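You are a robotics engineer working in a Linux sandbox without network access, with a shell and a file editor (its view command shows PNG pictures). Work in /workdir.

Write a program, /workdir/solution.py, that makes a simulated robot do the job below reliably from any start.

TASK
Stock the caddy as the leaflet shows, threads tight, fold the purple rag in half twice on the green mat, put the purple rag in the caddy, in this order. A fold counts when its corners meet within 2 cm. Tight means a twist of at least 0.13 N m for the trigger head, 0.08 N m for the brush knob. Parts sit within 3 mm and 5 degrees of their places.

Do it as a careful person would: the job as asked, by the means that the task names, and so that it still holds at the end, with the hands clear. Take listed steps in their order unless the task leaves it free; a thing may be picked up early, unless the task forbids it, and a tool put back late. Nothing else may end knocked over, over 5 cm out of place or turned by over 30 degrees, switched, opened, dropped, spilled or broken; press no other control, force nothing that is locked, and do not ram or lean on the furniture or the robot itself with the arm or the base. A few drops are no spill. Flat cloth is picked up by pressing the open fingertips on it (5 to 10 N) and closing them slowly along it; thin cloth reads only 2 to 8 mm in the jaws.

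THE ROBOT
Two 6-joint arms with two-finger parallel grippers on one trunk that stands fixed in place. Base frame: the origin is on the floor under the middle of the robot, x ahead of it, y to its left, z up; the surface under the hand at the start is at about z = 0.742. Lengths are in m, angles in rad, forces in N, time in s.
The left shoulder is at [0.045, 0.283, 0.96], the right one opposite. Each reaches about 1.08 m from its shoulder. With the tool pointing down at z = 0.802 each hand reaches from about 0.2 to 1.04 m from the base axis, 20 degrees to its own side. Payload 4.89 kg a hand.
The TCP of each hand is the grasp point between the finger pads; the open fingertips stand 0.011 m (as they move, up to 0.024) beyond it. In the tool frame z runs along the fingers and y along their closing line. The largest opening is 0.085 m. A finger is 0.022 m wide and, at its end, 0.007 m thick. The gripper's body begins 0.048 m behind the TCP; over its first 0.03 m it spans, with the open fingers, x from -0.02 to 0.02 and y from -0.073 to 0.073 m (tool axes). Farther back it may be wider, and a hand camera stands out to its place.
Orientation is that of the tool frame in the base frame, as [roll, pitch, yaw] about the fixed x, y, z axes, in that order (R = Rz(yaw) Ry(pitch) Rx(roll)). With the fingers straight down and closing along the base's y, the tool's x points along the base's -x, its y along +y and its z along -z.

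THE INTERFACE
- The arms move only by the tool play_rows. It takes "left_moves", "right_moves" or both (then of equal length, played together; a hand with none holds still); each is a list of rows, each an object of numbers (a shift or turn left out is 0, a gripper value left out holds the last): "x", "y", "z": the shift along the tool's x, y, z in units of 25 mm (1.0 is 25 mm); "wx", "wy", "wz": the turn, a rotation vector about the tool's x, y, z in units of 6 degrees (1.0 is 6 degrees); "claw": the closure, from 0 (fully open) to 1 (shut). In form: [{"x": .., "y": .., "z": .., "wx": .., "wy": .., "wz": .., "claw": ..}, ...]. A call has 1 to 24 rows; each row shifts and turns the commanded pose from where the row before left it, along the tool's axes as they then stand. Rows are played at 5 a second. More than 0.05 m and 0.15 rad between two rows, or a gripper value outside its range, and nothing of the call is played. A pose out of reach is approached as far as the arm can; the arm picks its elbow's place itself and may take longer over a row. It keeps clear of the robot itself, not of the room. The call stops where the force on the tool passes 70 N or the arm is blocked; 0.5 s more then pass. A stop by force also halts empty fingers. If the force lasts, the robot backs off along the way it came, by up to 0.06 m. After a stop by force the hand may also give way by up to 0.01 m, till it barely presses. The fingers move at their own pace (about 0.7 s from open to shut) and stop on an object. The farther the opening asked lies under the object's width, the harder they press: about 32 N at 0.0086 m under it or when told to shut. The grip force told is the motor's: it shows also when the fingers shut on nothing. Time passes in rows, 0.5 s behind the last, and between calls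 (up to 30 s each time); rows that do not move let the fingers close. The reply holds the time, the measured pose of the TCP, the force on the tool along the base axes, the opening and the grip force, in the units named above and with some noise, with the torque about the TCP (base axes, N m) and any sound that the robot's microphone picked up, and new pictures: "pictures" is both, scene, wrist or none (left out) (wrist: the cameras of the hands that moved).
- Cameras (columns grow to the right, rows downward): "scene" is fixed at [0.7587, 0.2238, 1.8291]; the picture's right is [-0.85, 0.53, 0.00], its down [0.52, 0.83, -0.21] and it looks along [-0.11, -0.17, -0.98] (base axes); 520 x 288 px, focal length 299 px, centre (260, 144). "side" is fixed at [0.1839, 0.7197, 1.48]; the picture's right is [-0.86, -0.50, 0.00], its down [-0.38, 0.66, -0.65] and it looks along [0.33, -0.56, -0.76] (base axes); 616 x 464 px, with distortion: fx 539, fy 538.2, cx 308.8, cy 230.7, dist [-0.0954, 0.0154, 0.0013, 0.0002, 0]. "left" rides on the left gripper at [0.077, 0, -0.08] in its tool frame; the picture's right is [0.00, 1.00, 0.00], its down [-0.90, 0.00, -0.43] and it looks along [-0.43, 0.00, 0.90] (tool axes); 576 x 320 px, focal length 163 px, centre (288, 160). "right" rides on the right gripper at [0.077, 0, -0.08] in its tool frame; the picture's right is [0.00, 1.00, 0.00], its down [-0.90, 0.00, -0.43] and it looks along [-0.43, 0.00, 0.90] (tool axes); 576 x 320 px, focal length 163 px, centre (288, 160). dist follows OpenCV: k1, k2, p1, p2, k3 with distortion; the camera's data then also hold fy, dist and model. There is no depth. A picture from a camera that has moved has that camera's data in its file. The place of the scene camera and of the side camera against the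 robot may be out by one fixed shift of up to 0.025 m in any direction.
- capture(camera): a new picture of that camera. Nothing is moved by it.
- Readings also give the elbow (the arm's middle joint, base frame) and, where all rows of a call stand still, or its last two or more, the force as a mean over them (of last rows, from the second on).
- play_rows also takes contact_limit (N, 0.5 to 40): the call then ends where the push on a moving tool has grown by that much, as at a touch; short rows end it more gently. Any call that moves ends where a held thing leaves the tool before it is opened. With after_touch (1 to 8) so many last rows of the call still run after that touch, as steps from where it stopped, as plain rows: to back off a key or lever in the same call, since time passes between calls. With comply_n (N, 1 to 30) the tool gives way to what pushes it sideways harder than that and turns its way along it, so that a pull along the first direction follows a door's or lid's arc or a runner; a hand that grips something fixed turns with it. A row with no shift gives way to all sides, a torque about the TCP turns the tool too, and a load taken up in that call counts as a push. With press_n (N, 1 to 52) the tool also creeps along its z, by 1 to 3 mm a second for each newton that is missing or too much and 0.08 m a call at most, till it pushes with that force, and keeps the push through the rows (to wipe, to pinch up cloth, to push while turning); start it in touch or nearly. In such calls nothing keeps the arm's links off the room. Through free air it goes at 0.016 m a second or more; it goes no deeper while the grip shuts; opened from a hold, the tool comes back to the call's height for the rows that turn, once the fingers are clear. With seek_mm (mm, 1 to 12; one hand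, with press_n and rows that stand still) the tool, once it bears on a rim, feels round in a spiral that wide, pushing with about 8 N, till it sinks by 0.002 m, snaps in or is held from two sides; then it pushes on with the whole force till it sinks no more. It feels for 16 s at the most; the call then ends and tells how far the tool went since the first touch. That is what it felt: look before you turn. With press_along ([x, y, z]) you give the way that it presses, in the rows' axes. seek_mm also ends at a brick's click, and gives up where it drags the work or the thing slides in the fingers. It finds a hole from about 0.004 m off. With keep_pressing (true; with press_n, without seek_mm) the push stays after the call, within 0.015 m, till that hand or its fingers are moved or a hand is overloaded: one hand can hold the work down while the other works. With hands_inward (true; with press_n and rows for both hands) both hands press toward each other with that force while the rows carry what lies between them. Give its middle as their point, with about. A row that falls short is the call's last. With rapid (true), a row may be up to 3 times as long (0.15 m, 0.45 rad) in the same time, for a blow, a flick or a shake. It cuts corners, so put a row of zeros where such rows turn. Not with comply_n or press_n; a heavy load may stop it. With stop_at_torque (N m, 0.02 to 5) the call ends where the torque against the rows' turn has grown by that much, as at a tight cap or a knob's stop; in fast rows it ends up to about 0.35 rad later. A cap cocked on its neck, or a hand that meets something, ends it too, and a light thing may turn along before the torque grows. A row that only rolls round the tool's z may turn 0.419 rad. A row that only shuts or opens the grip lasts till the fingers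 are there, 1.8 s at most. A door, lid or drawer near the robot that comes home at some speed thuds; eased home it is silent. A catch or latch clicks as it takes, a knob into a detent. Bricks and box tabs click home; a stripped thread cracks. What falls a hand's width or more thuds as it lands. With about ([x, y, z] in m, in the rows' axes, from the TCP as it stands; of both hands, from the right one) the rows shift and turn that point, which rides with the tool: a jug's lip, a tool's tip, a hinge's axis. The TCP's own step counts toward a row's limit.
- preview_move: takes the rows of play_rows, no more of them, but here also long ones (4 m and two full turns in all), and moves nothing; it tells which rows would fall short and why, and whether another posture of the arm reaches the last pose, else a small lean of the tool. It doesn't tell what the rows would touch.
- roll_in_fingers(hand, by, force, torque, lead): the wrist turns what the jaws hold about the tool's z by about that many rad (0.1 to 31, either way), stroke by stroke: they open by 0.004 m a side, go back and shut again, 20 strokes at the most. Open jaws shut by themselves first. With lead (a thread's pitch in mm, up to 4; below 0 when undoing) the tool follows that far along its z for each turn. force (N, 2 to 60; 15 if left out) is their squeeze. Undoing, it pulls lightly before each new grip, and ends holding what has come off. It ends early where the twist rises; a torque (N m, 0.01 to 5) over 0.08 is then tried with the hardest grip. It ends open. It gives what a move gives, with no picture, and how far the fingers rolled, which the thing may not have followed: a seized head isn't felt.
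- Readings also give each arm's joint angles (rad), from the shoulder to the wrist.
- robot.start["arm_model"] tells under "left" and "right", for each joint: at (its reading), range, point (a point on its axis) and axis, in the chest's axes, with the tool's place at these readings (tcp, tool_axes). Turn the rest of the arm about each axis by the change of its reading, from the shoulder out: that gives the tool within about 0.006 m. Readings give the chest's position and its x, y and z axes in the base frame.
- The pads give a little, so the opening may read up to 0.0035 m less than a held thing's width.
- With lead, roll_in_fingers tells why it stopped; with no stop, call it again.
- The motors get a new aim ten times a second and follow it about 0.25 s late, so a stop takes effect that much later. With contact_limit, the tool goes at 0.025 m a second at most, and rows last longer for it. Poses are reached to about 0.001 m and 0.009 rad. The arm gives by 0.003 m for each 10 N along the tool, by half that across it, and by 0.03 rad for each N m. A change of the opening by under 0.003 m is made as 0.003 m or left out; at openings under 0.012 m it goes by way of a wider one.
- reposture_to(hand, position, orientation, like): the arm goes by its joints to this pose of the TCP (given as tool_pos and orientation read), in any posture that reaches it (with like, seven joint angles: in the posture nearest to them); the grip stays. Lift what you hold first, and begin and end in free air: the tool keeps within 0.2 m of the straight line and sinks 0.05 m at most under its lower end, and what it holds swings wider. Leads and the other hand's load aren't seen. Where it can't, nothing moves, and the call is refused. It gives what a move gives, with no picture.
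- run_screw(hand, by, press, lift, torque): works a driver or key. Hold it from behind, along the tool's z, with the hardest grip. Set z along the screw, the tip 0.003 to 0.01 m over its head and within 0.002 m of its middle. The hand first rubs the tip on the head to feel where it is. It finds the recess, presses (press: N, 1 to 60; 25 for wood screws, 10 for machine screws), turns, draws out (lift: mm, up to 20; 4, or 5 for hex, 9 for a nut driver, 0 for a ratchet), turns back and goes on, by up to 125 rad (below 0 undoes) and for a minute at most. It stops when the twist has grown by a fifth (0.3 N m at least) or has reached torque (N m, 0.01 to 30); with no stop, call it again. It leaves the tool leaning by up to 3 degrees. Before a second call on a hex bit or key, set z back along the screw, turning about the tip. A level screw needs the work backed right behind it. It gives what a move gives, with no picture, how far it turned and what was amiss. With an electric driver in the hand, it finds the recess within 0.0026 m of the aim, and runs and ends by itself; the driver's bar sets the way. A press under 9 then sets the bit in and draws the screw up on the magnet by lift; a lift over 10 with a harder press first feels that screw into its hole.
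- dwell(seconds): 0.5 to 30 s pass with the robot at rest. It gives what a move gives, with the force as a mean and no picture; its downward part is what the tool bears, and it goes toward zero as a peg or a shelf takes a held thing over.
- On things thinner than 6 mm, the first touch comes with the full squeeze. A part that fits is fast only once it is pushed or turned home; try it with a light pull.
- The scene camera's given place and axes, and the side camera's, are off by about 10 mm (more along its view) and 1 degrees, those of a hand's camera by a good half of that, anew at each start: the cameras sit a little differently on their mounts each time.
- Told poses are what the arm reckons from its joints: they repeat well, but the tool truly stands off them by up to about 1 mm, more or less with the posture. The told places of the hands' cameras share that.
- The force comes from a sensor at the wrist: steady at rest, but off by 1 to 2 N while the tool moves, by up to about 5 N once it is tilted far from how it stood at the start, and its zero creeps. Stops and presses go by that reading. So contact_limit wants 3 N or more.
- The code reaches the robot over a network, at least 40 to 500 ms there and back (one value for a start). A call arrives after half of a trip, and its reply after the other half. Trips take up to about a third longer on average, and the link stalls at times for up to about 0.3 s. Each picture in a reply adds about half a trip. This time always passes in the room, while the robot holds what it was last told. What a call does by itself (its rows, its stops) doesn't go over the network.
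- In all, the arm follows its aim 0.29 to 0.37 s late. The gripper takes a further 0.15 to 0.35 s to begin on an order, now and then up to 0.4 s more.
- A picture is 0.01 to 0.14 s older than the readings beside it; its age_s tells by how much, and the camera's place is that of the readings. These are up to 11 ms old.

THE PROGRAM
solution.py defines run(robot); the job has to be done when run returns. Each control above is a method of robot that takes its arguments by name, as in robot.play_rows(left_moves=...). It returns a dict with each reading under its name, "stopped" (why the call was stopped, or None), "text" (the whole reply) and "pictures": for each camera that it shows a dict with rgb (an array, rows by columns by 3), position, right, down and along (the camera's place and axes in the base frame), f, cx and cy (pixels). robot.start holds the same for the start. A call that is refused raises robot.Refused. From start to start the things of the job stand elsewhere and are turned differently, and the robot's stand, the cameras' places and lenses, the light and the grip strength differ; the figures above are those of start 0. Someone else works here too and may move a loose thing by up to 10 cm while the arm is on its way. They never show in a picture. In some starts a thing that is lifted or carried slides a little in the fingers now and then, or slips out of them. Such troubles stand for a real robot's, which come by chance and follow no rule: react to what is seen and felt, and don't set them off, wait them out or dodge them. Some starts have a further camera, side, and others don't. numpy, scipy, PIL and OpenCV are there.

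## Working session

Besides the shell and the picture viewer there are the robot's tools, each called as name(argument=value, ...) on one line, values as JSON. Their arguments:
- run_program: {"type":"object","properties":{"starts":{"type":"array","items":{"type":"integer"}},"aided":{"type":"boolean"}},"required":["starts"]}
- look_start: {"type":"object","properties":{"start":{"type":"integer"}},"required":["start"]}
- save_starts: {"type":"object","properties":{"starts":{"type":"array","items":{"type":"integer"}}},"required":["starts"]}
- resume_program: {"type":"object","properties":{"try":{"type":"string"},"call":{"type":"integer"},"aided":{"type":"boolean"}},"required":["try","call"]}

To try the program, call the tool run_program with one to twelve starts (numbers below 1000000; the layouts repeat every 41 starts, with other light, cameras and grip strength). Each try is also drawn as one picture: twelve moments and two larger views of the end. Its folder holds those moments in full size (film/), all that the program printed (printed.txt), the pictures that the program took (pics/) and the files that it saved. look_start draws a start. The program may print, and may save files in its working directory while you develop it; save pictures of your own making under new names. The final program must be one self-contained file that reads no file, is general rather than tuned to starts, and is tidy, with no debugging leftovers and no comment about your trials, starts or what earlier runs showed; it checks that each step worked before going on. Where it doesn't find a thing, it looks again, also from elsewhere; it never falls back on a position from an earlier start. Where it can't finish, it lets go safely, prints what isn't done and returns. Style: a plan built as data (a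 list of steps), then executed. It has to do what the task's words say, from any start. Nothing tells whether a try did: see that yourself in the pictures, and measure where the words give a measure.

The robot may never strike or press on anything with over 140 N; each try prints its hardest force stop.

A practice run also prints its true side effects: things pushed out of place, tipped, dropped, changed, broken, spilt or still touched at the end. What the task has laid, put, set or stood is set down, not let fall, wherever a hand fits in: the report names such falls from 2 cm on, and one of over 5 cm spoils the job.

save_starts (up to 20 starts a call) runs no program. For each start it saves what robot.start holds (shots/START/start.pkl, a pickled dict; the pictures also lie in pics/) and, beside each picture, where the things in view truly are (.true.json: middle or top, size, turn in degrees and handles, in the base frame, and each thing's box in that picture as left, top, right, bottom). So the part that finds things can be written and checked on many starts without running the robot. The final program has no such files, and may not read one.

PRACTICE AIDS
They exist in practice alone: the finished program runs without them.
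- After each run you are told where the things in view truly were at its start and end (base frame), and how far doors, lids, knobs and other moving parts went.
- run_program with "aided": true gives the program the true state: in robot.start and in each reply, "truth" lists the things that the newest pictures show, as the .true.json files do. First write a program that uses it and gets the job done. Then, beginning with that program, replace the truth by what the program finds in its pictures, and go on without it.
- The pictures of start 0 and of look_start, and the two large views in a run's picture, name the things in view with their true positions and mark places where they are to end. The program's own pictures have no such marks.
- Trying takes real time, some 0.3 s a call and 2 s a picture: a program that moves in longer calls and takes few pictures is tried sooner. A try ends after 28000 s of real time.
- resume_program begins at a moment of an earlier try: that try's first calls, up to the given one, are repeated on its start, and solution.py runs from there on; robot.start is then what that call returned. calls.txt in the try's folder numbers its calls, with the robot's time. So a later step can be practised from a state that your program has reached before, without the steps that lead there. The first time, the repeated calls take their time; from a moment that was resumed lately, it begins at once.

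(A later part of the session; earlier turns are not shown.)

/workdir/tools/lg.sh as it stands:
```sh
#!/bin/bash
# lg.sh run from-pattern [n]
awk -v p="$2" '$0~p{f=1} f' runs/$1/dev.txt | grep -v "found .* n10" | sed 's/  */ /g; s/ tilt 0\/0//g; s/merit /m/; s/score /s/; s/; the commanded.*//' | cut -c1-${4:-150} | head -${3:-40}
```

```bash
cd /workdir; cat dev/cl.py | cut -c1-260
```

```text
import os,re
START=int(re.findall(r'start(\d+)',os.getcwd())[-1]); V=START//41
def clear(x):
    b=x.b; L,R=b.arms; M=np.array(x.T['green mat_top']['top'])
    b.move({L:[Pose([0.4,0.6,1.05],fingers_down())],R:[Pose([M[0]-0.05,M[1]-0.25,1.05],fingers_down())]}); x.snap(R)
    C=x.pose('caddy')
    for n,tip,w,xy in (('square bottle',0.068,0.05,(-0.06,-0.1)),('roll cover',0.05,0.046,(0.06,-0.1)),('lint roll',0.05,0.039,(0.06,0.02)),('seat brush',0.012,0.035,(-0.05,0.01)),('brush knob',0.01,0.028,(0,-0.04))):
        P=x.pose(n); yaw=wrap(P.yaw+(np.pi/2 if 'brush' in n else 0),np.pi if 'brush' in n else np.pi/2)
        G=Pose(P.p+UP*(tip+finger_reach(w)),fingers_down(yaw))
        R.set_opening(w+0.022); R.move(R.pose.at_height(0.95),G.at_height(0.95),G); R.set_opening(0)
        D=Pose(C([*xy,0])*[1,1,0]+UP*(G.p[2]+0.007),fingers_down(0))
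        if 'knob' in n or 'brush' in n: D=D.raised(0.07)
        R.move(G.at_height(1.0),D.at_height(1.0),D); R.set_opening(w+0.02); R.move(D.at_height(1.0))
    R.move(Pose([M[0],M[1]-0.15,1.05],fingers_down())); x.snap(R,'cleared')
def corners(x): return np.array(x.T['purple rag']['own_corners'])
def rag(x,tag,cam=None):
    L,R=x.b.arms
    x.snap(cam or R,tag); c=corners(x); t=x.T['purple rag']
    x.log[-1]['corners']=c
    print(tag,'t%.0f'%x.b.readings['clock'],'w%.1f %.1f'%(L.opening*1000,R.opening*1000),'open',t.get('lies_open'),'top %.0f'%((t['top_z']-TABLE)*1000),' '.join('(%d,%d,%d)'%tuple(p) for p in ((c-[0,0,TABLE])*1000).round()),'|',' '.join(a.side[0]+'(%d,%d,%d)'%
def pinch(x,G,op=0.03,force=7,high=0.012):
    """G: {arm: pose with fingertip point as p}"""
    b=x.b; c0=1-op/0.085
    b.play({a:[{'claw':c0}] for a in G})
    P={a:g.shifted(-g.axis*finger_reach(op)+UP*high) for a,g in G.items()}
    b.move({a:[a.pose.at_height(max(a.pose.p[2],0.92)),p.at_height(0.92),p] for a,p in P.items()})
    for a in G:
        a.play(a.rows([a.pose.raised(-0.004*(i+1)) for i in range(int(high/0.004)+2)]),contact_limit=4)
        a.play([{'claw':c0}]*2+[{'claw':c0+(1-c0)*(i+1)/6} for i in range(6)]+[{'claw':1.0}]*2,press_n=force,press_along=(-a.pose.R[2]).tolist())
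        print('   pinch',a.side,'z %.1f w %.1f'%((a.pose.p[2]-TABLE)*1000,a.opening*1000),a.force)
def tip(a): return Pose(a.pose([0,0,0.024]),a.pose.R)
def tcp(p,R): return Pose(p-R[:,2]*0.024,R)
def flat(p): return np.array([p[0],p[1],TABLE])
def look(x,tag,c=None):
    L,R=x.b.arms; c=corners(x).mean(0) if c is None else c
    x.b.move({L:[L.pose.at_height(1.0),Pose([0.45,0.35,1.02],fingers_down(-1.0))],R:[R.pose.at_height(1.0),Pose([c[0],c[1]-0.0,1.0],fingers_down(np.pi/2))]}); rag(x,tag)
def spread(x,M):
    b=x.b; L,R=b.arms
    b.move({a:[a.pose.raised(0.05)] for a in b.arms},step=0.02)
    yc=M[1]-0.12; x0=M[0]-0.14
    RL,RR=fingers_down(-np.pi/2),fingers_down(np.pi/2)
    def both(X,z,half): return {L:[tcp(np.array([X,yc+half,TABLE+z]),RL)],R:[tcp(np.array([X,yc-half,TABLE+z]),RR)]}
    b.move({a:[a.pose.at_height(1.0)] for a in b.arms},step=0.03)
    b.move(both(x0,0.31,0.10),step=0.03); b.play({a:[{'x':0}]*3 for a in b.arms})
    b.move(both(x0,0.31,0.15),step=0.004,contact_limit=3); half=(L.pose.p[1]-R.pose.p[1])/2-0.003
    rag(x,'hang %.3f'%half)
    W=[both(x0-0.02,0.275,half),both(x0+0.02,0.25,half),both(x0+0.275,0.012,half)]
    b.move({a:[w[a][0] for w in W] for a in b.arms},step=0.02)
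    b.play({a:[{'claw':0.6}] for a in b.arms}); look(x,'laid')
def first(x,M):
    L,R=x.b.arms; c=corners(x)
    pinch(x,{L:Pose(flat(c[3]+heading(np.radians(190))*0.02),fingers_down(np.radians(-130))),R:Pose(flat(c[2]+np.array([0.016,0.012,0])),fingers_down(np.radians(0)))},0.035,high=0.024)
    spread(x,M)
def arc(s,goal,ax,lean,h,end): return [tcp(s.p+(goal-s.p)*(1-np.cos(np.pi*t))/2+UP*(h*np.sin(np.pi*t)+end*t),turn(ax*lean*t)@s.R) for t in np.linspace(0,1,13)[1:]]
def fold1(x,op,lean,short,rel,end=0.014):
    b=x.b; L,R=b.arms; c=corners(x)
    far=np.argsort(-c[:,0])[:2]; near=np.argsort(c[:,0])[:2]; far=far[np.argsort(-c[far,1])]; near=near[np.argsort(-c[near,1])]
    e=unit((c[far[1]]-c[far[0]])*[1,1,0]); n=np.cross(e,UP)
    G={L:Pose(flat(c[far[0]]+e*0.012+n*(op/2-0.003)),fingers_down(bearing(e))),R:Pose(flat(c[far[1]]-e*0.012+n*(op/2-0.003)),fingers_down(bearing(-e)))}
    pinch(x,G,op); x.snap(R); c=corners(x)
    b.move({a:arc(tip(a),flat(c[j])+(e if a is L else -e)*0.012-n*short,np.cross(UP,n),lean,0.085,end) for a,j in ((L,near[0]),(R,near[1]))},step=0.02)
    b.play({a:[{'claw':1-rel/0.085}] for a in b.arms}); b.move({a:[a.pose.shifted(-a.pose.axis*0.05)] for a in b.arms},step=0.015); look(x,'fold1')
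    c=corners(x); print('   FOLD1',op,lean,short,rel,[(((c[i]-c[j])@n*1000).round(),((c[i]-c[j])@e*1000).round()) for i,j in zip(far,near)])
def fold2(x,op,lean,short,rel,along):
    b=x.b; L,R=b.arms; c=corners(x); o=np.argsort(c[:,1]); r,l=o[:2],o[2:]
    n=unit((c[l].mean(0)-c[r].mean(0))*[1,1,0]); e=np.cross(n,UP); edge=c[r][np.argmin(c[r]@n)]; edge=edge+e*((c[r].mean(0)-edge)@e)
    pinch(x,{R:Pose(flat(edge+e*along+n*(op/2-0.004)),fingers_down(bearing(e)))},op,high=0.02); rag(x,'pinched2'); c=corners(x)
    R.move(*arc(tip(R),flat(c[l].mean(0))+e*along-n*short,np.cross(UP,n),lean,0.08,0.022),step=0.02); rag(x,'over2')
    R.set_opening(rel); R.move(R.pose.shifted(-R.pose.axis*0.06),step=0.015); look(x,'fold2')
    c=corners(x); print('   FOLD2',op,lean,short,rel,along,[(((p-c[l].mean(0))@n*1000).round(),((p-c[l].mean(0))@e*1000).round()) for p in c[[*r,*l]]])
def carry(x,op,along,rel):
    b=x.b; L,R=b.arms; c=corners(x); n=np.array([0,-1.,0]); e=np.array([1.,0,0]); p=np.array([c[:,0].mean(),c[:,1].max(),TABLE])
    pinch(x,{R:Pose(p+e*along+n*(op/2-0.004),fingers_down(0))},op,high=0.03,force=9); rag(x,'pinched4')
    s=tip(R); R.move(tcp(s.p+n*0.03+UP*0.1,s.R),tcp(s.p+n*0.06+UP*0.17,s.R),step=0.02); R.rest(3)
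    H=R.pose; L.move(Pose(H.p+[0,0.26,-0.02],turn([-1.0,0,0])@fingers_down(np.pi/2))); rag(x,'side',L); L.move(Pose([0.45,0.35,1.02],fingers_down(-1.0)))
    R.move(tcp(s.p+n*0.25+UP*0.17,s.R),tcp(s.p+n*0.25+UP*0.115,s.R),tcp(s.p+n*0.13+UP*0.02,s.R),step=0.02); rag(x,'over4')
    R.set_opening(rel); R.move(R.pose.shifted(-R.pose.axis*0.06),step=0.015); look(x,'carried')
def midcarry(x,op,yaw,off,to,force=9,rel=0.08):
    b=x.b; L,R=b.arms; t=x.T['purple rag']; c=corners(x); m=flat(t['centre']); d=unit((c.mean(0)-m)*[1,1,0])
    q=np.array(t['corners']); a=wrap(bearing(q[1]-q[0]),np.pi/2)
    pinch(x,{R:Pose(m+d*off,fingers_down(a+yaw))},op,high=0.035,force=force); rag(x,'pinchedM')
    s=R.pose; R.move(s.raised(0.14),step=0.02); R.rest(3)
    H=R.pose; L.move(Pose(H.p+[0,0.26,0.02],turn([-0.9,0,0])@fingers_down(np.pi/2))); rag(x,'side',L); L.move(Pose([0.45,0.35,1.02],fingers_down(-1.0)))
    R.move(s.raised(0.14).shifted(to),s.raised(0.03).shifted(to),step=0.02); R.move(s.raised(-0.005).shifted(to),step=0.004,contact_limit=3); rag(x,'overM')
    c0=1-R.opening/0.085; c1=1-rel/0.085
    R.play([{'claw':c0+(c1-c0)*(i+1)/6} for i in range(6)]+[{'x':0}]*2,press_n=2); R.move(R.pose.raised(0.06),step=0.015); look(x,'carried')
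    c=corners(x); print('   SPREAD',np.linalg.norm((c[:,None]-c)[...,:2],axis=-1).max().round(3),np.linalg.norm(c[:,None]-c,axis=-1).max().round(3))
def scoop(x,p,n,op,tilt,force,out=0.004,rel=0.05,tilt2=None,lean=0.0):
    """p: edge point; n: inward"""
    b=x.b; L,R=b.arms; e=np.cross(UP,n); c0=1-op/0.085
    R0=turn(-e*tilt)@fingers_down(bearing(e) if e[0]>-0.3 else bearing(-e))
    side=-R0[:,1]*np.sign(R0[:,1]@n)
    P=Pose(flat(p)-n*out-side*op/2-R0[:,2]*finger_reach(op)+UP*0.025,R0)
    R.set_opening(op); R.move(P.at_height(0.92),P); R.move(P.raised(-0.03),step=0.004,contact_limit=5)
    z0=R.pose.p[2]
    rows=R.rows([R.pose]*2+[R.pose.turned(turn(-e*((tilt2 or tilt)-tilt)*(i+1)/8),R.pose([0,0,.022])) for i in range(8)])+[{},{}]
    for r,c in zip(rows,[c0]*2+[c0+(0.9-c0)*(i+1)/8 for i in range(8)]+[1.0]*2): r['claw']=c
    R.play(rows,press_n=force,press_along=(-R.pose.R[2]).tolist()); print('   z0 %.1f z %.1f'%((z0-TABLE)*1000,(R.pose.p[2]-TABLE)*1000),R.force); rag(x,'scooped')
    s=tip(R); R.move(tcp(s.p+n*0.03+UP*0.1,s.R),tcp(s.p+n*0.06+UP*0.19,s.R),step=0.02); R.rest(2)
    H=R.pose; L.move(Pose(H.p+[0,0.28,-0.02],turn([-1.0,0,0])@fingers_down(np.pi/2))); rag(x,'side',L); L.move(Pose([0.45,0.35,1.02],fingers_down(-1.0)))
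    q=flat(s.p)+[0.05,-0.05,0]; R1=turn(-e*lean)@s.R
    R.move(tcp(q+n*0.11+UP*0.19,s.R),tcp(q+n*0.11+UP*0.125,s.R),tcp(q+n*0.07+UP*0.09,s.R),tcp(q+UP*0.016,R1),step=0.02); rag(x,'over4')
    R.set_opening(rel); R.move(R.pose.shifted(-R.pose.axis*0.06),step=0.015); look(x,'carried')
    c=corners(x); print('   SPREAD',np.linalg.norm((c[:,None]-c)[...,:2],axis=-1).max().round(3),np.linalg.norm(c[:,None]-c,axis=-1).max().round(3))
```

```bash
cd /workdir; cat src/20_arm.py
```

```text
# ---------------------------------------------------------------- arms

FULL_OPENING = 0.085
ROW_SHIFT, ROW_TURN = 0.025, math.radians(6)
MAX_ROWS = 24
WRIST_RANGE = 2.9
LIMB_RADIUS = 0.075
CRUISE = TABLE + 0.21
MIRROR = np.diag([1.0, -1.0, 1.0])


def finger_reach(opening):
    """How far the fingertips stand beyond the TCP at this opening."""
    return float(np.interp(opening, [0, 0.017, 0.038, 0.059, 0.085], [0.024, 0.0243, 0.0227, 0.0189, 0.0107]))


class Kinematics:
    """The elbow-up posture of one arm, with lengths taken from the robot's own model."""

    def __init__(self, start, side):
        model = start["arm_model"][side]
        self.flip = np.eye(3) if side == "left" else MIRROR
        point = (np.array(model["point"]) + start["chest position"]) @ self.flip
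        tcp = (np.array(model["tcp"]) + start["chest position"]) @ self.flip
        across = np.array(model["axis"][1]) @ self.flip
        along_wrist = np.array(model["axis"][5]) @ self.flip

        def in_plane(v):
            return norm(v - across * (v @ across))

        centre = point[5] + along_wrist * ((point[6] - point[5]) @ along_wrist)
        self.base = point[0]
        self.upper, self.fore = in_plane(point[3] - point[1]), in_plane(point[4] - point[3])
        self.link, self.hand = in_plane(centre - point[4]), norm(tcp - centre)
        self.offset = abs((centre - self.base) @ across)
        self.shoulder = self.base @ self.flip

    def solve(self, pose):
        """(reach to spare, wrist roll, wrist bend, points along the arm) for a TCP pose."""
        z, x = self.flip @ pose.R[:, 2], self.flip @ pose.R[:, 0]
        centre = self.flip @ pose.p - self.hand * z
        v = centre - self.base
        pan = -bearing(v) - math.asin(min(1.0, self.offset / math.hypot(v[0], v[1])))
        across, out = np.array([math.sin(pan), math.cos(pan), 0.0]), heading(-pan)
        link = unit(np.cross(z, across))
        wrist = v - self.link * link
        r, h = wrist @ out, wrist[2]
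        span = math.hypot(r, h)
        cosine = (self.upper ** 2 + span ** 2 - self.fore ** 2) / (2 * self.upper * span)
        rise = math.atan2(h, r) + math.acos(np.clip(cosine, -1, 1))
        elbow = self.base + self.upper * (math.cos(rise) * out + math.sin(rise) * UP)
        roll = math.atan2(np.cross(-link, x) @ -z, -link @ x)
        points = np.array([elbow, self.base + r * out + h * UP, self.base + wrist, centre]) @ self.flip
        spare = min(self.upper + self.fore - span, span - 0.2)
        return spare, roll, math.asin(np.clip(z @ across, -1, 1)), points

    def limbs(self, pose):
        """Points along the arm, from the shoulder to the wrist."""
        joints = np.vstack([self.shoulder, self.solve(pose)[3]])
        return np.vstack([np.linspace(a, b, 2 + int(norm(b - a) / 0.05))[1:] for a, b in zip(joints, joints[1:])])

    def reaches(self, pose, spare=0.006):
        left, roll, bend, _ = self.solve(pose)
        return left > spare and abs(roll) < WRIST_RANGE and abs(bend) < 1.2

    def pulled_in(self, pose, spare=0.008):
        """The pose, drawn toward the shoulder as far as it must be to lie within reach."""
        outward = unit((pose.p - self.shoulder) * [1, 1, 0])
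        for _ in range(3 if norm((pose.p - self.shoulder)[:2]) > 0.45 else 0):
            pose = pose.shifted(-outward * max(0.0, spare - self.solve(pose)[0]))
        return pose

    def upright(self, point, roll):
        """The pose with the fingers down at this point, or as near as can be, and the wrist rolled this far."""
        pose = self.pulled_in(Pose(point, fingers_down()), 0.012)
        rolls = {yaw: self.solve(Pose(pose.p, fingers_down(yaw)))[1] for yaw in np.radians(np.arange(-180, 180, 5))}
        return Pose(pose.p, fingers_down(min(rolls, key=lambda yaw: abs(rolls[yaw] - roll))))


@dataclass
class Load:
    """What a hand holds, and the least opening that shows it is still there.

    A rigid part also has its kind, its pose in the tool frame, and the pose from which it was taken; cloth hangs down.
    """
    name: str
    least: float
    kind: "Kind" = None
    pose: Pose = None
    origin: Pose = None
    hang: float = 0.0

    @property
    def points(self):
        return self.pose(self.kind.shape.vertices) if self.kind else np.array([[0, 0, self.hang]])


class Arm:
    """One arm: its latest readings, and rows that take its tool from pose to pose."""

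    def __init__(self, body, side):
        self.body, self.side = body, side
        self.kin = Kinematics(body.robot.start, side)
        self.mount, self.cast = Pose(), (MAT_TINT, 4.5)
        self.load = None

    def reading(self, name):
        return self.body.readings[f"{self.side}_{name}"]

    @property
    def pose(self):
        return Pose(self.reading("tool_pos"), Rotation.from_euler("xyz", self.reading("orientation")).as_matrix())

    @property
    def opening(self):
        return self.reading("width")

    @property
    def force(self):
        return np.array(self.reading("contact_force"))

    @property
    def moment(self):
        return np.array(self.reading("moment"))

    @property
    def held(self):
        """The pose of the part in the hand."""
        return self.pose @ self.load.pose

    def holding(self, pose):
        """The pose of the tool that puts the part in the hand at this pose."""
        return pose @ self.load.pose.inverse()

    @property
    def roll(self):
        return self.kin.solve(self.pose)[1]

    def look(self):
        return View(self.body.call("capture", camera=self.side)["pictures"][self.side], self)

    def between(self, a, b):
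        """Poses from a to b as a function of 0..1, rolling the way the wrist's range allows."""
        lean = swing(a.axis, b.axis)
        lean_vector, twist = turn_vector(lean), turn_vector((lean @ a.R).T @ b.R)[2]

        def path(t, roll):
            return Pose(a.p + t * (b.p - a.p), turn(lean_vector * t) @ a.R @ yawed(roll * t))

        rolls = np.unwrap([self.kin.solve(path(t, twist))[1] for t in np.linspace(0, 1, 5)])
        if abs(rolls[-1]) > math.pi:
            twist -= math.copysign(2 * math.pi, twist)
        return (lambda t: path(t, twist)), math.hypot(norm(lean_vector), twist)

    def rows(self, poses, start=None):
        """The rows that step through these poses."""
        rows, last = [], start or self.pose
        for pose in poses:
            step = last.inverse() @ pose
            values = [*(step.p / ROW_SHIFT), *(turn_vector(step.R) / ROW_TURN)]
            rows.append(dict(zip(("x", "y", "z", "wx", "wy", "wz"), map(float, values))))
            last = pose
        return rows

    def play(self, rows, **options):
        return self.body.play({self: rows}, **options)

    def move(self, *poses, **options):
        """Go through these poses; tells whether the arm got there without a stop."""
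        return self.body.move({self: poses}, **options)

    def aloft(self, pose):
        """The pose, raised till the hand and its load pass over everything on the table."""
        points = gripper_shape(self.opening).vertices
        if self.load:
            points = np.vstack([points, self.load.points])
        return pose.raised(max(0.0, CRUISE - pose(points)[:, 2].min()))

    def route(self, goal):
        """Poses that lead up, across and down to the goal."""
        start, stride = self.pose, 0.038
        path, angle = self.between(start, goal)
        count = math.ceil(max(norm(goal.p - start.p) / stride, angle / 0.13, 1))
        level = [self.aloft(path(t)) for t in np.linspace(0, 1, count + 1)]
        up, down = ([end.at_height(z) for z in np.arange(end.p[2], top.p[2], stride)[1:]]
                    for end, top in ((start, level[0]), (goal, level[-1])))
        return [self.kin.pulled_in(pose) for pose in up + level + down[::-1]] + [goal]

    def travel(self, goal):
        self.body.travel({self: goal})

    def shift(self, by, **options):
        return self.move(self.pose.shifted(by), **options)

    def rest(self, rows=2, **options):
        return self.play([{"x": 0.0}] * rows, **options)

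    def set_opening(self, opening):
        self.play([{"claw": float(np.clip(1 - opening / FULL_OPENING, 0, 1))}])


class Body:
    """Both arms, and the calls that move them."""

    def __init__(self, robot):
        self.robot, self.readings = robot, dict(robot.start)
        self.left, self.right = self.arms = [Arm(self, side) for side in SIDES]

    def other(self, arm):
        return self.right if arm is self.left else self.left

    def call(self, name, **arguments):
        try:
            reply = getattr(self.robot, name)(**arguments)
        except self.robot.Refused as refusal:
            raise Trouble(f"the robot refused a move ({refusal})") from None
        self.readings.update(reply)
        return reply

    def play(self, rows, **options):
        """Play the rows of one arm or of both; tells whether they all ran."""
        for first in range(0, max(map(len, rows.values())), MAX_ROWS):
            moves = {f"{arm.side}_moves": part[first:first + MAX_ROWS] for arm, part in rows.items()}
            stopped = self.call("play_rows", **moves, **options)["stopped"]
            for arm in rows:
                if arm.load and (arm.opening < arm.load.least or f"({arm.side} hand): the held thing left" in (stopped or "")):
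                    load, arm.load = arm.load, None
                    raise Trouble(f"the {load.name} slipped from the {arm.side} hand")
            if stopped:
                return False
        return True

    def move(self, routes, step=0.045, spin=0.14, **options):
        """Take each arm through its poses, leg by leg together, by at most step and spin a row."""
        poses = {arm: [arm.pose] for arm in routes}
        for leg in range(max(map(len, routes.values()))):
            paths, count = {}, 1
            for arm, route in routes.items():
                a, b = poses[arm][-1], route[min(leg, len(route) - 1)]
                paths[arm], angle = arm.between(a, b)
                count = max(count, math.ceil(norm(b.p - a.p) / step), math.ceil(angle / spin))
            for arm, path in paths.items():
                poses[arm] += [path((i + 1) / count) for i in range(count)]
        return self.play({arm: arm.rows(way[1:]) for arm, way in poses.items()}, **options)

    def travel(self, goals):
        if not self.move({arm: arm.route(goal) for arm, goal in goals.items()}):
            raise Trouble(f"an arm was stopped on its way ({self.readings['stopped']})")

    def park(self, *arms):
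        """Take these arms out of the way, unless they are already."""
        goals = {arm: Pose([0.36, 0.56, 1.05] @ arm.kin.flip, fingers_down()) for arm in arms}
        if any(norm(arm.pose.p - goal.p) > 0.01 for arm, goal in goals.items()):
            self.travel(goals)

    def nearest(self, point):
        return min(self.arms, key=lambda arm: norm(point - arm.kin.shoulder))
```

```bash
cd /workdir; cat tools/t26.py; cat tools/rv.py; grep -h " pinch " runs/026_*/dev.txt | awk '{print $5,$7,$9}' | sort -k2 -n | awk '{printf "%s:%s/%s ", substr($1,1,1),$2,$3} END{print ""}'
```

```text
exec(open('tools/rv.py').read().split("if __name__")[0])
ims=[]
for f in sorted(glob.glob('runs/025_*/log.pkl'))+sorted(glob.glob('runs/024_*/log.pkl'))[:1]:
    run=os.path.dirname(f); b,V=rlog(run,list(range(10))); views=[V[i] for i in range(10)]; t=V[9].truth['purple rag']; C=np.array(t['own_corners']); c=np.array(t['centre'])
    v=min(views,key=lambda w:norm((w.pose.p-c)[:2])); N=380; S=1.2; h=N/2/S/1000
    g=np.stack(np.meshgrid(c[1]-np.linspace(-h,h,N),c[0]-np.linspace(-h,h,N),[0.746]),-1)[:,:,0][...,[1,0,2]]
    im=np.ascontiguousarray(sample(v.rgb,v.project(g))); U=N/2-(C-c)[:,1::-1]*1000*S
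    m=mostly([w for w in views if norm((w.pose.p-c)[:2])<0.35],g,lambda w:w.mask('purple')).astype(np.uint8)
    cv2.drawContours(im,cv2.findContours(m,0,1)[0],-1,(0,255,255),1)
    for i,(p,u) in enumerate(zip(C,U)):
        u=tuple(int(k) for k in u); cv2.circle(im,u,4,(255,255,0),1); cv2.putText(im,'%d:%d'%(i,(p[2]-.742)*1000),u,0,.4,(255,255,0))
    ims.append(label(im,run[-8:]+' %s'%c[:2]))
save(ims,4)
exec(open('tools/load.py').read())
def trace(*a): pass
KINDS={k.name:k for k in (caddy,rack,*PARTS)}
NAMES={'bottle':'square bottle','brush':'seat brush'}
def rlog(run,which=None):
    """views of a dev run; each with .load .things .truth; mounts = last ones"""
    run=run if run.startswith('runs/') else 'runs/'+run
    d=pickle.load(open(f'{run}/log.pkl','rb')); r=Rb(); r.start=d['start']; b=Body(r); out={}
    for e in d['items']: getattr(b,e['side']).mount=Pose(*e['mount'])
    for i,e in enumerate(d['items']):
        if which is not None and not (which(i,e) if callable(which) else i in which or i<2): continue
        b.readings.update(e['readings']); pic=e['pic']; pic['rgb']=cv2.imdecode(pic['jpg'],1)
        v=View(pic,getattr(b,e['side'])); v.rgb=pic['rgb']; v.truth=e['truth']; v.n=i; v.item=e; v.opening=v.arm.opening
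        v.load=e['load'] and Sighting(KINDS[e['load'][0]].shape,v.tool@Pose(*e['load'][1:]))
        v.things={KINDS[k]:Sighting(KINDS[k].shape,Pose(*p)) for k,p in e['things'].items()}; v.mat=e['mat'] and Pose(*e['mat']); out[i]=v
    b.clutter=d.get('clutter'); return b,out
def truepose(v):
    n=v.item['load'][0]; t=v.truth[NAMES.get(n,n)]; return Sighting(v.load.shape,v.load.pose.shifted(t['centre']-v.load.middle))
def label(im,text): cv2.putText(im,text,(3,12),0,.45,(255,255,255)); return im
if __name__=='__main__':
    # rv.py cols mode run:i,j ...   mode: load | true | all | raw | lab
    cols,mode=int(sys.argv[1]),sys.argv[2]; ims=[]
    for a in sys.argv[3:]:
        run,ids=a.split(':'); ids=[int(i) for i in ids.split(',')]; b,V=rlog(run,ids)
        for i in ids:
            v=V[i]
            if mode in('load','true'): ims.append(label(overlay(v,[truepose(v) if mode=='true' else v.load],v.tool([0,0,0.025]),(75,85),2.2),a.split(':')[0]+' %d'%i))
            else: ims.append(label(overlay(v,list(v.things.values()) if mode=='all' else [],None,(288,160),1.3 if cols<3 else 0.9,mode=='lab'),run+' %d'%i))
    save(ims,cols)
l:0.0/0.1 l:0.0/2.5 l:0.0/43.3 l:0.0/44.0 l:0.0/6.6 r:0.0/3.1 r:0.0/3.1 r:0.0/3.2 r:0.0/3.4 r:0.0/3.8 r:0.0/4.0 r:0.0/4.1 r:0.0/4.2 r:0.0/4.3 r:0.0/4.3 r:0.0/4.4 r:0.0/4.4 r:0.0/4.4 r:0.0/4.5 r:0.0/4.5 r:0.0/4.9 r:0.0/5.1 l:1.3/2.5 l:2.1/2.4 l:2.3/1.9 l:2.4/3.7 r:2.4/2.6 r:2.7/3.3 l:2.8/2.4 r:2.9/3.3 r:3.1/2.3 r:3.1/2.6 r:3.2/2.8 r:3.2/2.9 r:3.2/3.3 r:3.2/3.3 l:3.5/3.2 r:3.5/8.6 l:3.6/1.8 l:3.6/2.0 l:3.6/2.0 l:3.6/2.4 l:3.6/2.4 l:3.6/2.5 l:3.6/2.9 l:3.6/6.4 r:3.6/2.6 r:3.6/2.6 r:3.6/2.8 r:3.6/2.8 r:3.6/3.0 r:3.6/3.1 r:3.6/3.1 r:3.6/3.2 r:3.7/2.5 r:3.7/2.7 r:3.7/4.9 l:4.0/2.1 l:4.0/2.3 l:4.0/2.6 r:4.0/2.8 r:4.0/2.9 l:4.1/4.4 r:4.1/2.5 l:4.3/-33.8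 l:4.3/1.2 l:4.3/2.2 l:4.3/2.3 l:4.4/2.2 l:4.4/3.1 l:4.4/30.2 l:4.4/4.1 l:4.8/2.5 l:4.8/3.1 l:4.8/4.3 r:4.8/3.1 r:4.8/3.1 l:4.9/2.3 r:4.9/2.7 l:5.0/6.1 r:5.1/2.3 r:5.1/6.2 r:5.1/7.8 l:5.2/1.8 l:5.2/3.4 l:5.3/2.5 l:5.3/2.9 l:5.4/2.8 r:5.4/2.3 l:5.5/4.1 l:5.6/2.5 l:5.6/2.8 r:5.6/3.1 r:5.6/5.3 r:5.8/2.3 r:5.9/4.6 l:6.0/2.5 l:6.0/5.2 l:6.1/7.7 r:6.1/5.4 l:6.3/2.4 l:6.3/2.7 r:6.4/4.8 l:6.5/3.9 l:6.5/4.2 l:6.5/5.0 l:6.7/2.9 l:6.7/5.7 r:6.7/2.9 r:6.7/7.7 l:6.8/2.7 l:6.8/3.4 l:6.8/6.2 l:6.8/9.1 l:7.5/6.1 l:7.5/6.6 r:7.5/4.1 r:7.5/4.9 r:7.5/5.0 r:7.6/3.2 r:7.9/4.9 r:8.1/3.0 r:8.1/3.7 r:8.5/6.0 r:8.9/7.4 l:10.4/7.2 l:12.5/7.5 r:14.5/14.1 l:25.5/26.1 
```

```bash
cd /workdir; for s in 194 184 180 166; do echo "--- $s"; tools/lg.sh 026_start$s "STOCKED" 145 150 | grep -v "check\|found\| hem \|=====" | cut -d' ' -f3- | head -48; done
```

```text
--- 194
v76 STOCKED real 1802
v78 rag [0.687 0.022] area 0.0372 open 0.46 top 53 d01,12,23,30,02,13 [104, 59, 259, 193, 141, 259] cz [ 2. 25. 2. 3.]
v78 measures [211. 256. 119. 150.] [276. 292.] 1.187
v78 measures [211. 256. 119. 150.] [292. 276.] 1.187
v78 spread [ 0.631 -0.09 0.742] -0.00048122611030431344 left tw0 lean0 c0.0 at [0.785 0.074] right tw0 lean0 c0.0 at [ 0.655 -0.095]
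v78 pinch left w 3.5 dz 3.2 [-2.5 1. 7.2]
v78 pinch right w 2.9 dz 3.3 [-0.1 1.9 6.6]
v78 slack -11
v78 slack 10
v80 rag [ 0.65 -0.088] area 0.0825 open 0.99 top 8 d01,12,23,30,02,13 [277, 294, 271, 294, 405, 398] cz [7. 2. 4. 2.]
v80 measures [299. 299. 276. 280.] [276. 292.] 0.993
v80 measures [299. 299. 276. 280.] [292. 276.] 0.993
v82 rag [ 0.651 -0.088] area 0.0826 open 0.99 top 8 d01,12,23,30,02,13 [277, 294, 271, 294, 405, 398] cz [7. 2. 4. 2.]
v82 measures [300. 299. 278. 280.] [276. 292.] 0.988
v82 measures [300. 299. 278. 280.] [292. 276.] 0.988
v82 fold [-1. 0.023 0. ] left tw0 lean0 c0.0 at [0.79 0.034] right tw0 lean0 c0.0 at [ 0.786 -0.22 ]
v82 pinch left w 5.2 dz 3.4 [-2.8 1.4 7.3]
v82 pinch right w 3.2 dz 3.3 [-0.8 -0.2 7. ]
v84 drag -14 -0 true-seen [4. 1.]
v84 drag -14 -2 true-seen [-0. 1.]
v86 rag [ 0.589 -0.085] area 0.0414 open 0.52 top 16 d01,12,23,30,02,13 [278, 9, 273, 11, 277, 274] cz [ 5. 2. 11. 16.]
v86 measures [152. 150. 282. 278.] [150. 279.] 0.977
v88 rag [ 0.589 -0.085] area 0.0414 open 0.52 top 16 d01,12,23,30,02,13 [278, 9, 273, 11, 277, 274] cz [ 5. 2. 11. 16.]
v88 measures [150. 150. 280. 280.] [150. 279.] 0.982
v88 fold [ 0.017 1. -0. ] right tw0 lean0 c0.0 at [ 0.562 -0.209]
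v88 pinch right w 7.5 dz 5.0 [1.5 1.3 7.1]
v89 drag -12 4 true-seen [ 2. -1.]
v91 rag [ 0.587 -0.026] area 0.0205 open 0.27 top 27 d01,12,23,30,02,13 [17, 11, 6, 5, 9, 12] cz [ 4. 17. 13. 8.]
v91 measures [141. 139. 151. 152.] [140. 150.] 0.972
v94 rag [ 0.586 -0.021] area 0.0195 open 0.27 top 27 d01,12,23,30,02,13 [17, 11, 6, 5, 9, 12] cz [ 4. 17. 13. 8.]
v96 rag [ 0.586 -0.027] area 0.0207 open 0.27 top 27 d01,12,23,30,02,13 [17, 11, 6, 5, 9, 12] cz [ 4. 17. 13. 8.]
v96 measures [142. 138. 150. 150.] [140. 150.] 0.98
v96 stow left tw0 lean12 c0.0 at [0.541 0.022] left tw0 lean12 c0.0 at [0.544 0.39 ]
v96 pinch left w 12.5 dz 7.5 [ 2.5 -4.5 12.3]
v100 rag [0.615 0.364] area 0.0218 open 0.24 top 37 d01,12,23,30,02,13 [26, 14, 10, 4, 14, 22] cz [ 7. 29. 19. 11.]
v100 measures [144. 147. 145. 166.] [142. 142.] 0.966
v100 END real 2304 cpu 140
--- 184
#359 v77 STOCKED real 1891
#362 v79 rag [ 0.714 -0.016] area 0.0297 open 0.37 top 54 d01,12,23,30,02,13 [100, 53, 200, 144, 113, 211] cz [ 2. 38. 2. 2.]
#362 v79 measures [127. 123. 216. 206.] [276. 292.] 1.123
#362 v79 measures [127. 123. 216. 206.] [292. 276.] 1.123
#362 v79 spread [ 0.64 -0.119 0.742] 0.0010800881161246736 left tw0 lean0 c0.0 at [0.813 0.011] right tw0 lean0 c0.0 at [ 0.679 -0.104]
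v79 pinch left w 4.0 dz 2.3 [-1.3 0.8 6.4]
v79 pinch right w 0.0 dz 4.0 [0.7 3.2 8.5]
v79 TROUBLE the right hand didn't get hold of the rag
v84 rag [ 0.709 -0.01 ] area 0.0308 open 0.39 top 54 d01,12,23,30,02,13 [100, 54, 245, 182, 113, 255] cz [ 2. 39. 2. 2.]
v84 measures [132. 162. 197. 204.] [276. 292.] 1.046
v84 measures [132. 162. 197. 204.] [292. 276.] 1.046
v84 spread [ 0.64 -0.119 0.742] 0.0010800881161246736 left tw0 lean0 c0.0 at [0.824 0.031] right tw0 lean0 c0.0 at [ 0.675 -0.104]
v84 pinch left w 3.6 dz 2.4 [-2.5 0.7 6.9]
v84 pinch right w 3.2 dz 2.9 [-1.3 0.4 7.4]
v84 slack -8
v84 slack 8
v86 rag [ 0.659 -0.116] area 0.0810 open 0.99 top 9 d01,12,23,30,02,13 [278, 295, 271, 294, 404, 400] cz [3. 2. 6. 2.]
v86 measures [296. 296. 274. 280.] [276. 292.] 0.987
v86 measures [296. 296. 274. 280.] [292. 276.] 0.987
v88 rag [ 0.659 -0.118] area 0.0806 open 0.99 top 9 d01,12,23,30,02,13 [278, 295, 271, 294, 404, 400] cz [3. 2. 6. 2.]
v88 measures [298. 296. 274. 278.] [276. 292.] 0.982
v88 measures [298. 296. 274. 278.] [292. 276.] 0.982
v88 fold [-1. 0.014 0. ] left tw0 lean0 c0.0 at [0.797 0.003] right tw0 lean0 c0.0 at [ 0.795 -0.247]
v88 pinch left w 3.6 dz 2.5 [-0.8 -1.1 6.7]
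v88 pinch right w 3.6 dz 2.6 [-2.4 0.7 6.9]
v90 drag -14 -2 true-seen [ 3. -1.]
v90 drag -12 -0 true-seen [1. 1.]
v92 rag [ 0.6 -0.116] area 0.0411 open 0.52 top 15 d01,12,23,30,02,13 [277, 12, 275, 12, 271, 281] cz [ 2. 2. 12. 14.]
v92 measures [154. 148. 281. 279.] [149. 276.] 0.971
v94 rag [ 0.598 -0.116] area 0.0410 open 0.52 top 15 d01,12,23,30,02,13 [277, 12, 275, 12, 271, 281] cz [ 2. 2. 12. 14.]
v94 measures [152. 148. 280. 278.] [149. 276.] 0.976
v94 fold [ 0.014 1. -0. ] right tw0 lean0 c0.0 at [ 0.57 -0.237]
v94 pinch right w 7.9 dz 4.9 [0.8 3.1 7.2]
v95 drag -12 4 true-seen [ 0. -2.]
v97 rag [ 0.598 -0.054] area 0.0205 open 0.27 top 26 d01,12,23,30,02,13 [19, 11, 5, 8, 10, 13] cz [ 2. 20. 12. 9.]
v97 measures [142. 138. 150. 152.] [140. 150.] 0.97
v100 rag [ 0.598 -0.053] area 0.0212 open 0.27 top 26 d01,12,23,30,02,13 [19, 11, 5, 8, 10, 13] cz [ 2. 20. 12. 9.]
v102 rag [ 0.598 -0.054] area 0.0205 open 0.27 top 26 d01,12,23,30,02,13 [19, 11, 5, 8, 10, 13] cz [ 2. 20. 12. 9.]
v102 measures [142. 138. 150. 148.] [140. 150.] 0.985
v102 stow right tw0 lean12 c0.0 at [ 0.554 -0.004] right tw0 lean12 c0.0 at [0.606 0.15 ]
v102 pinch right w 8.9 dz 7.4 [ 1.3 -3.4 12.4]
v106 rag [0.633 0.212] area 0.0228 open 0.26 top 38 d01,12,23,30,02,13 [26, 13, 6, 24, 22, 17] cz [ 7. 24. 11. 7.]
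v106 measures [141. 167. 147. 155.] [142. 142.] 0.985
v106 END real 2477 cpu 147
--- 180
#422 v73 STOCKED real 1829
#425 v75 rag [ 0.83 -0.123] area 0.0327 open 0.41 top 53 d01,12,23,30,02,13 [102, 59, 225, 157, 126, 226] cz [ 2. 40. 2. 2.]
#425 v75 measures [215. 227. 127. 135.] [276. 292.] 1.13
#425 v75 measures [215. 227. 127. 135.] [292. 276.] 1.13
#425 v75 spread [ 0.708 -0.16 0.742] -0.002086630226842918 left tw-90 lean25 c1.9 at [ 0.921 -0.099] right tw0 lean0 c0.0 at [ 0.787 -0.221]
v75 STOPPED stopped in row 10 (left hand): the arm was blocked (forearm on something outside)
v75 STOPPED stopped in row 8 (left hand): the arm was blocked (forearm on something outside)
v75 pinch left w 4.4 dz 30.2 [ 0.4 -0.1 1.9]
v75 pinch right w 0.0 dz 3.1 [-1.8 0.6 6.5]
v75 TROUBLE the right hand didn't get hold of the rag
v80 rag [ 0.831 -0.127] area 0.0329 open 0.42 top 53 d01,12,23,30,02,13 [101, 56, 233, 167, 126, 232] cz [ 2. 39. 2. 2.]
v80 measures [202. 226. 113. 166.] [276. 292.] 1.105
v80 measures [202. 226. 113. 166.] [292. 276.] 1.105
v80 spread [ 0.708 -0.16 0.742] -0.002086630226842918 left tw-90 lean30 c2.1 at [ 0.926 -0.098] right tw0 lean0 c0.0 at [ 0.786 -0.22 ]
v80 STOPPED stopped in row 6 (left hand): the arm was blocked (forearm on something outside)
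v80 pinch left w 0.0 dz 43.3 [ 0.6 -0.5 1.6]
v80 TROUBLE the left hand didn't get hold of the rag
v85 rag [ 0.83 -0.122] area 0.0328 open 0.42 top 53 d01,12,23,30,02,13 [101, 56, 233, 167, 126, 232] cz [ 2. 39. 2. 2.]
v85 measures [219. 229. 115. 126.] [276. 292.] 1.213
v85 measures [219. 229. 115. 126.] [292. 276.] 1.213
v85 spread [ 0.708 -0.16 0.742] -0.002086630226842918 left tw-90 lean30 c2.1 at [ 0.925 -0.096] right tw0 lean0 c0.0 at [ 0.786 -0.219]
v85 STOPPED stopped in row 6 (left hand): the arm was blocked (forearm on something outside)
v85 pinch left w 0.0 dz 44.0 [ 1. -0.6 2. ]
v85 TROUBLE the left hand didn't get hold of the rag
v90 rag [ 0.83 -0.123] area 0.0328 open 0.42 top 53 d01,12,23,30,02,13 [101, 56, 233, 167, 126, 232] cz [ 2. 39. 2. 2.]
v90 measures [215. 230. 119. 128.] [276. 292.] 1.193
v90 measures [215. 230. 119. 128.] [292. 276.] 1.193
v90 spread [ 0.708 -0.16 0.742] -0.002086630226842918 NONE
v90 pinch right w 5.1 dz 6.2 [-0.3 0.7 7.8]
v92 rag [ 0.576 -0.181] area 0.0282 open 0.39 top 39 d01,12,23,30,02,13 [112, 163, 260, 185, 212, 252] cz [-117. -147. 2. 6.]
v94 rag [ 0.572 -0.18 ] area 0.0302 open 0.39 top 39 d01,12,23,30,02,13 [112, 163, 260, 185, 212, 252] cz [-117. -147. 2. 6.]
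v94 spread [ 0.708 -0.16 0.742] -0.002086630226842918 left tw0 lean0 c0.0 at [ 0.664 -0.098] right tw0 lean0 c0.0 at [ 0.553 -0.281]
v94 pinch left w 4.4 dz 3.1 [0.4 0.3 7. ]
v94 pinch right w 4.8 dz 3.1 [-0.4 0.8 6.9]
v94 slack -4
v94 slack 4
v96 rag [ 0.732 -0.155] area 0.0797 open 1.0 top 7 d01,12,23,30,02,13 [278, 296, 269, 291, 403, 399] cz [2. 2. 2. 2.]
v96 measures [289. 296. 274. 278.] [276. 292.] 0.986
v96 measures [289. 296. 274. 278.] [292. 276.] 0.986
v98 rag [ 0.732 -0.155] area 0.0797 open 1.0 top 7 d01,12,23,30,02,13 [278, 296, 269, 291, 403, 399] cz [2. 2. 2. 2.]
v98 measures [289. 296. 274. 278.] [276. 292.] 0.986
v98 measures [289. 296. 274. 278.] [292. 276.] 0.986
v98 fold [-0.999 0.033 0. ] left tw0 lean10 c0.5 at [ 0.868 -0.039] right tw0 lean0 c0.0 at [ 0.863 -0.286]
v98 pinch left w 4.8 dz 4.3 [-1.6 -0.1 6.2]
v98 pinch right w 3.7 dz 2.7 [-3. 0.3 6.7]
v100 drag -12 -2 true-seen [-0. -1.]
v100 drag -16 -2 true-seen [-1. -1.]
v102 rag [ 0.671 -0.151] area 0.0401 open 0.51 top 20 d01,12,23,30,02,13 [278, 9, 273, 18, 275, 276] cz [ 2. 2. 10. 20.]
--- 166
#364 v84 STOCKED real 1724
#367 v86 rag [ 0.636 -0.093] area 0.0313 open 0.4 top 54 d01,12,23,30,02,13 [99, 60, 250, 176, 115, 256] cz [ 2. 39. 2. 3.]
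#367 v86 measures [122. 122. 241. 204.] [276. 292.] 1.153
#367 v86 measures [122. 122. 241. 204.] [292. 276.] 1.153
#367 v86 spread [ 0.631 -0.13 0.742] 0.0006050450529668165 left tw0 lean0 c0.0 at [ 0.743 -0.052] right tw0 lean0 c0.0 at [ 0.595 -0.185]
#371 v86 pinch left w 4.3 dz 2.2 [ 1.4 -1.4 7.1]
#373 v86 pinch right w 5.6 dz 3.1 [-1.7 0.2 8.1]
#377 v86 slack -11
#377 v86 slack 10
v88 rag [ 0.651 -0.128] area 0.0809 open 1.0 top 8 d01,12,23,30,02,13 [278, 295, 271, 295, 404, 401] cz [7. 3. 2. 2.]
v88 measures [296. 298. 272. 274.] [276. 292.] 0.998
v88 measures [296. 298. 272. 274.] [292. 276.] 0.998
v90 rag [ 0.651 -0.128] area 0.0812 open 1.0 top 8 d01,12,23,30,02,13 [278, 295, 271, 295, 404, 401] cz [7. 3. 2. 2.]
v90 measures [296. 298. 272. 276.] [276. 292.] 0.997
v90 measures [296. 298. 272. 276.] [292. 276.] 0.997
v90 fold [-1. -0.001 0. ] left tw0 lean0 c0.0 at [ 0.786 -0.006] right tw0 lean0 c0.0 at [ 0.788 -0.254]
v90 pinch left w 4.3 dz 2.3 [-1.3 -1.2 7.7]
v90 pinch right w 3.6 dz 3.1 [-1.4 -1.6 7.3]
v92 drag -12 0 true-seen [1. 1.]
v92 drag -14 2 true-seen [-0. 1.]
v94 rag [ 0.59 -0.127] area 0.0403 open 0.52 top 17 d01,12,23,30,02,13 [278, 15, 271, 11, 278, 271] cz [ 5. 2. 17. 14.]
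v94 measures [148. 150. 278. 278.] [149. 274.] 0.974
v96 rag [ 0.59 -0.127] area 0.0400 open 0.52 top 17 d01,12,23,30,02,13 [278, 15, 271, 11, 278, 271] cz [ 5. 2. 17. 14.]
v96 measures [148. 150. 278. 274.] [149. 274.] 0.973
v96 fold [-0.001 1. 0. ] right tw0 lean0 c0.0 at [ 0.567 -0.249]
v96 pinch right w 5.9 dz 4.6 [0.5 1.4 7.2]
v97 drag -14 4 true-seen [2. 1.]
v99 rag [ 0.574 -0.113] area 0.0274 open 0.35 top 35 d01,12,23,30,02,13 [213, 207, 7, 9, 11, 205] cz [ 5. 13. 14. 9.]
v101 rag [ 0.574 -0.114] area 0.0271 open 0.35 top 35 d01,12,23,30,02,13 [213, 207, 7, 9, 11, 205] cz [ 5. 13. 14. 9.]
v101 measures [224. 150. 148. 170.] [138. 149.] 0.913
v101 TROUBLE the corners don't meet
v106 rag [ 0.581 -0.115] area 0.0273 open 0.35 top 35 d01,12,23,30,02,13 [213, 207, 7, 9, 11, 205] cz [ 5. 13. 14. 9.]
v106 measures [160. 150. 224. 149.] [149. 274.] 0.945
v106 TROUBLE the rag no longer lies ready
v108 rag [ 0.581 -0.115] area 0.0273 open 0.35 top 35 d01,12,23,30,02,13 [213, 207, 7, 9, 11, 205] cz [ 5. 13. 14. 9.]
v108 measures [152. 160. 149. 224.] [276. 292.] 0.938
v108 measures [152. 160. 149. 224.] [292. 276.] 0.938
v108 TROUBLE the rag no longer lies ready
v110 rag [ 0.582 -0.115] area 0.0276 open 0.35 top 35 d01,12,23,30,02,13 [213, 207, 7, 9, 11, 205] cz [ 5. 13. 14. 9.]
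v110 measures [151. 162. 153. 223.] [276. 292.] 0.936
v110 measures [151. 162. 153. 223.] [292. 276.] 0.936
v110 spread [ 0.631 -0.13 0.742] 0.0006050450529668165 left tw0 lean0 c0.0 at [ 0.53 -0.022] right tw0 lean0 c0.0 at [ 0.513 -0.207]
v110 pinch left w 3.6 dz 6.4 [ 2.4 -1.1 6.6]
v110 pinch right w 5.6 dz 5.3 [ 0.5 -1.4 7. ]
v110 slack -11
v110 slack 12
v112 rag [ 0.668 -0.132] area 0.0748 open 0.92 top 37 d01,12,23,30,02,13 [275, 288, 236, 297, 386, 389] cz [ 7. 8. 18. 2.]
v112 spread [ 0.631 -0.13 0.742] 0.0006050450529668165 left tw0 lean0 c0.0 at [0.791 0.009] right tw45 lean0 c0.4 at [ 0.561 -0.011]
```

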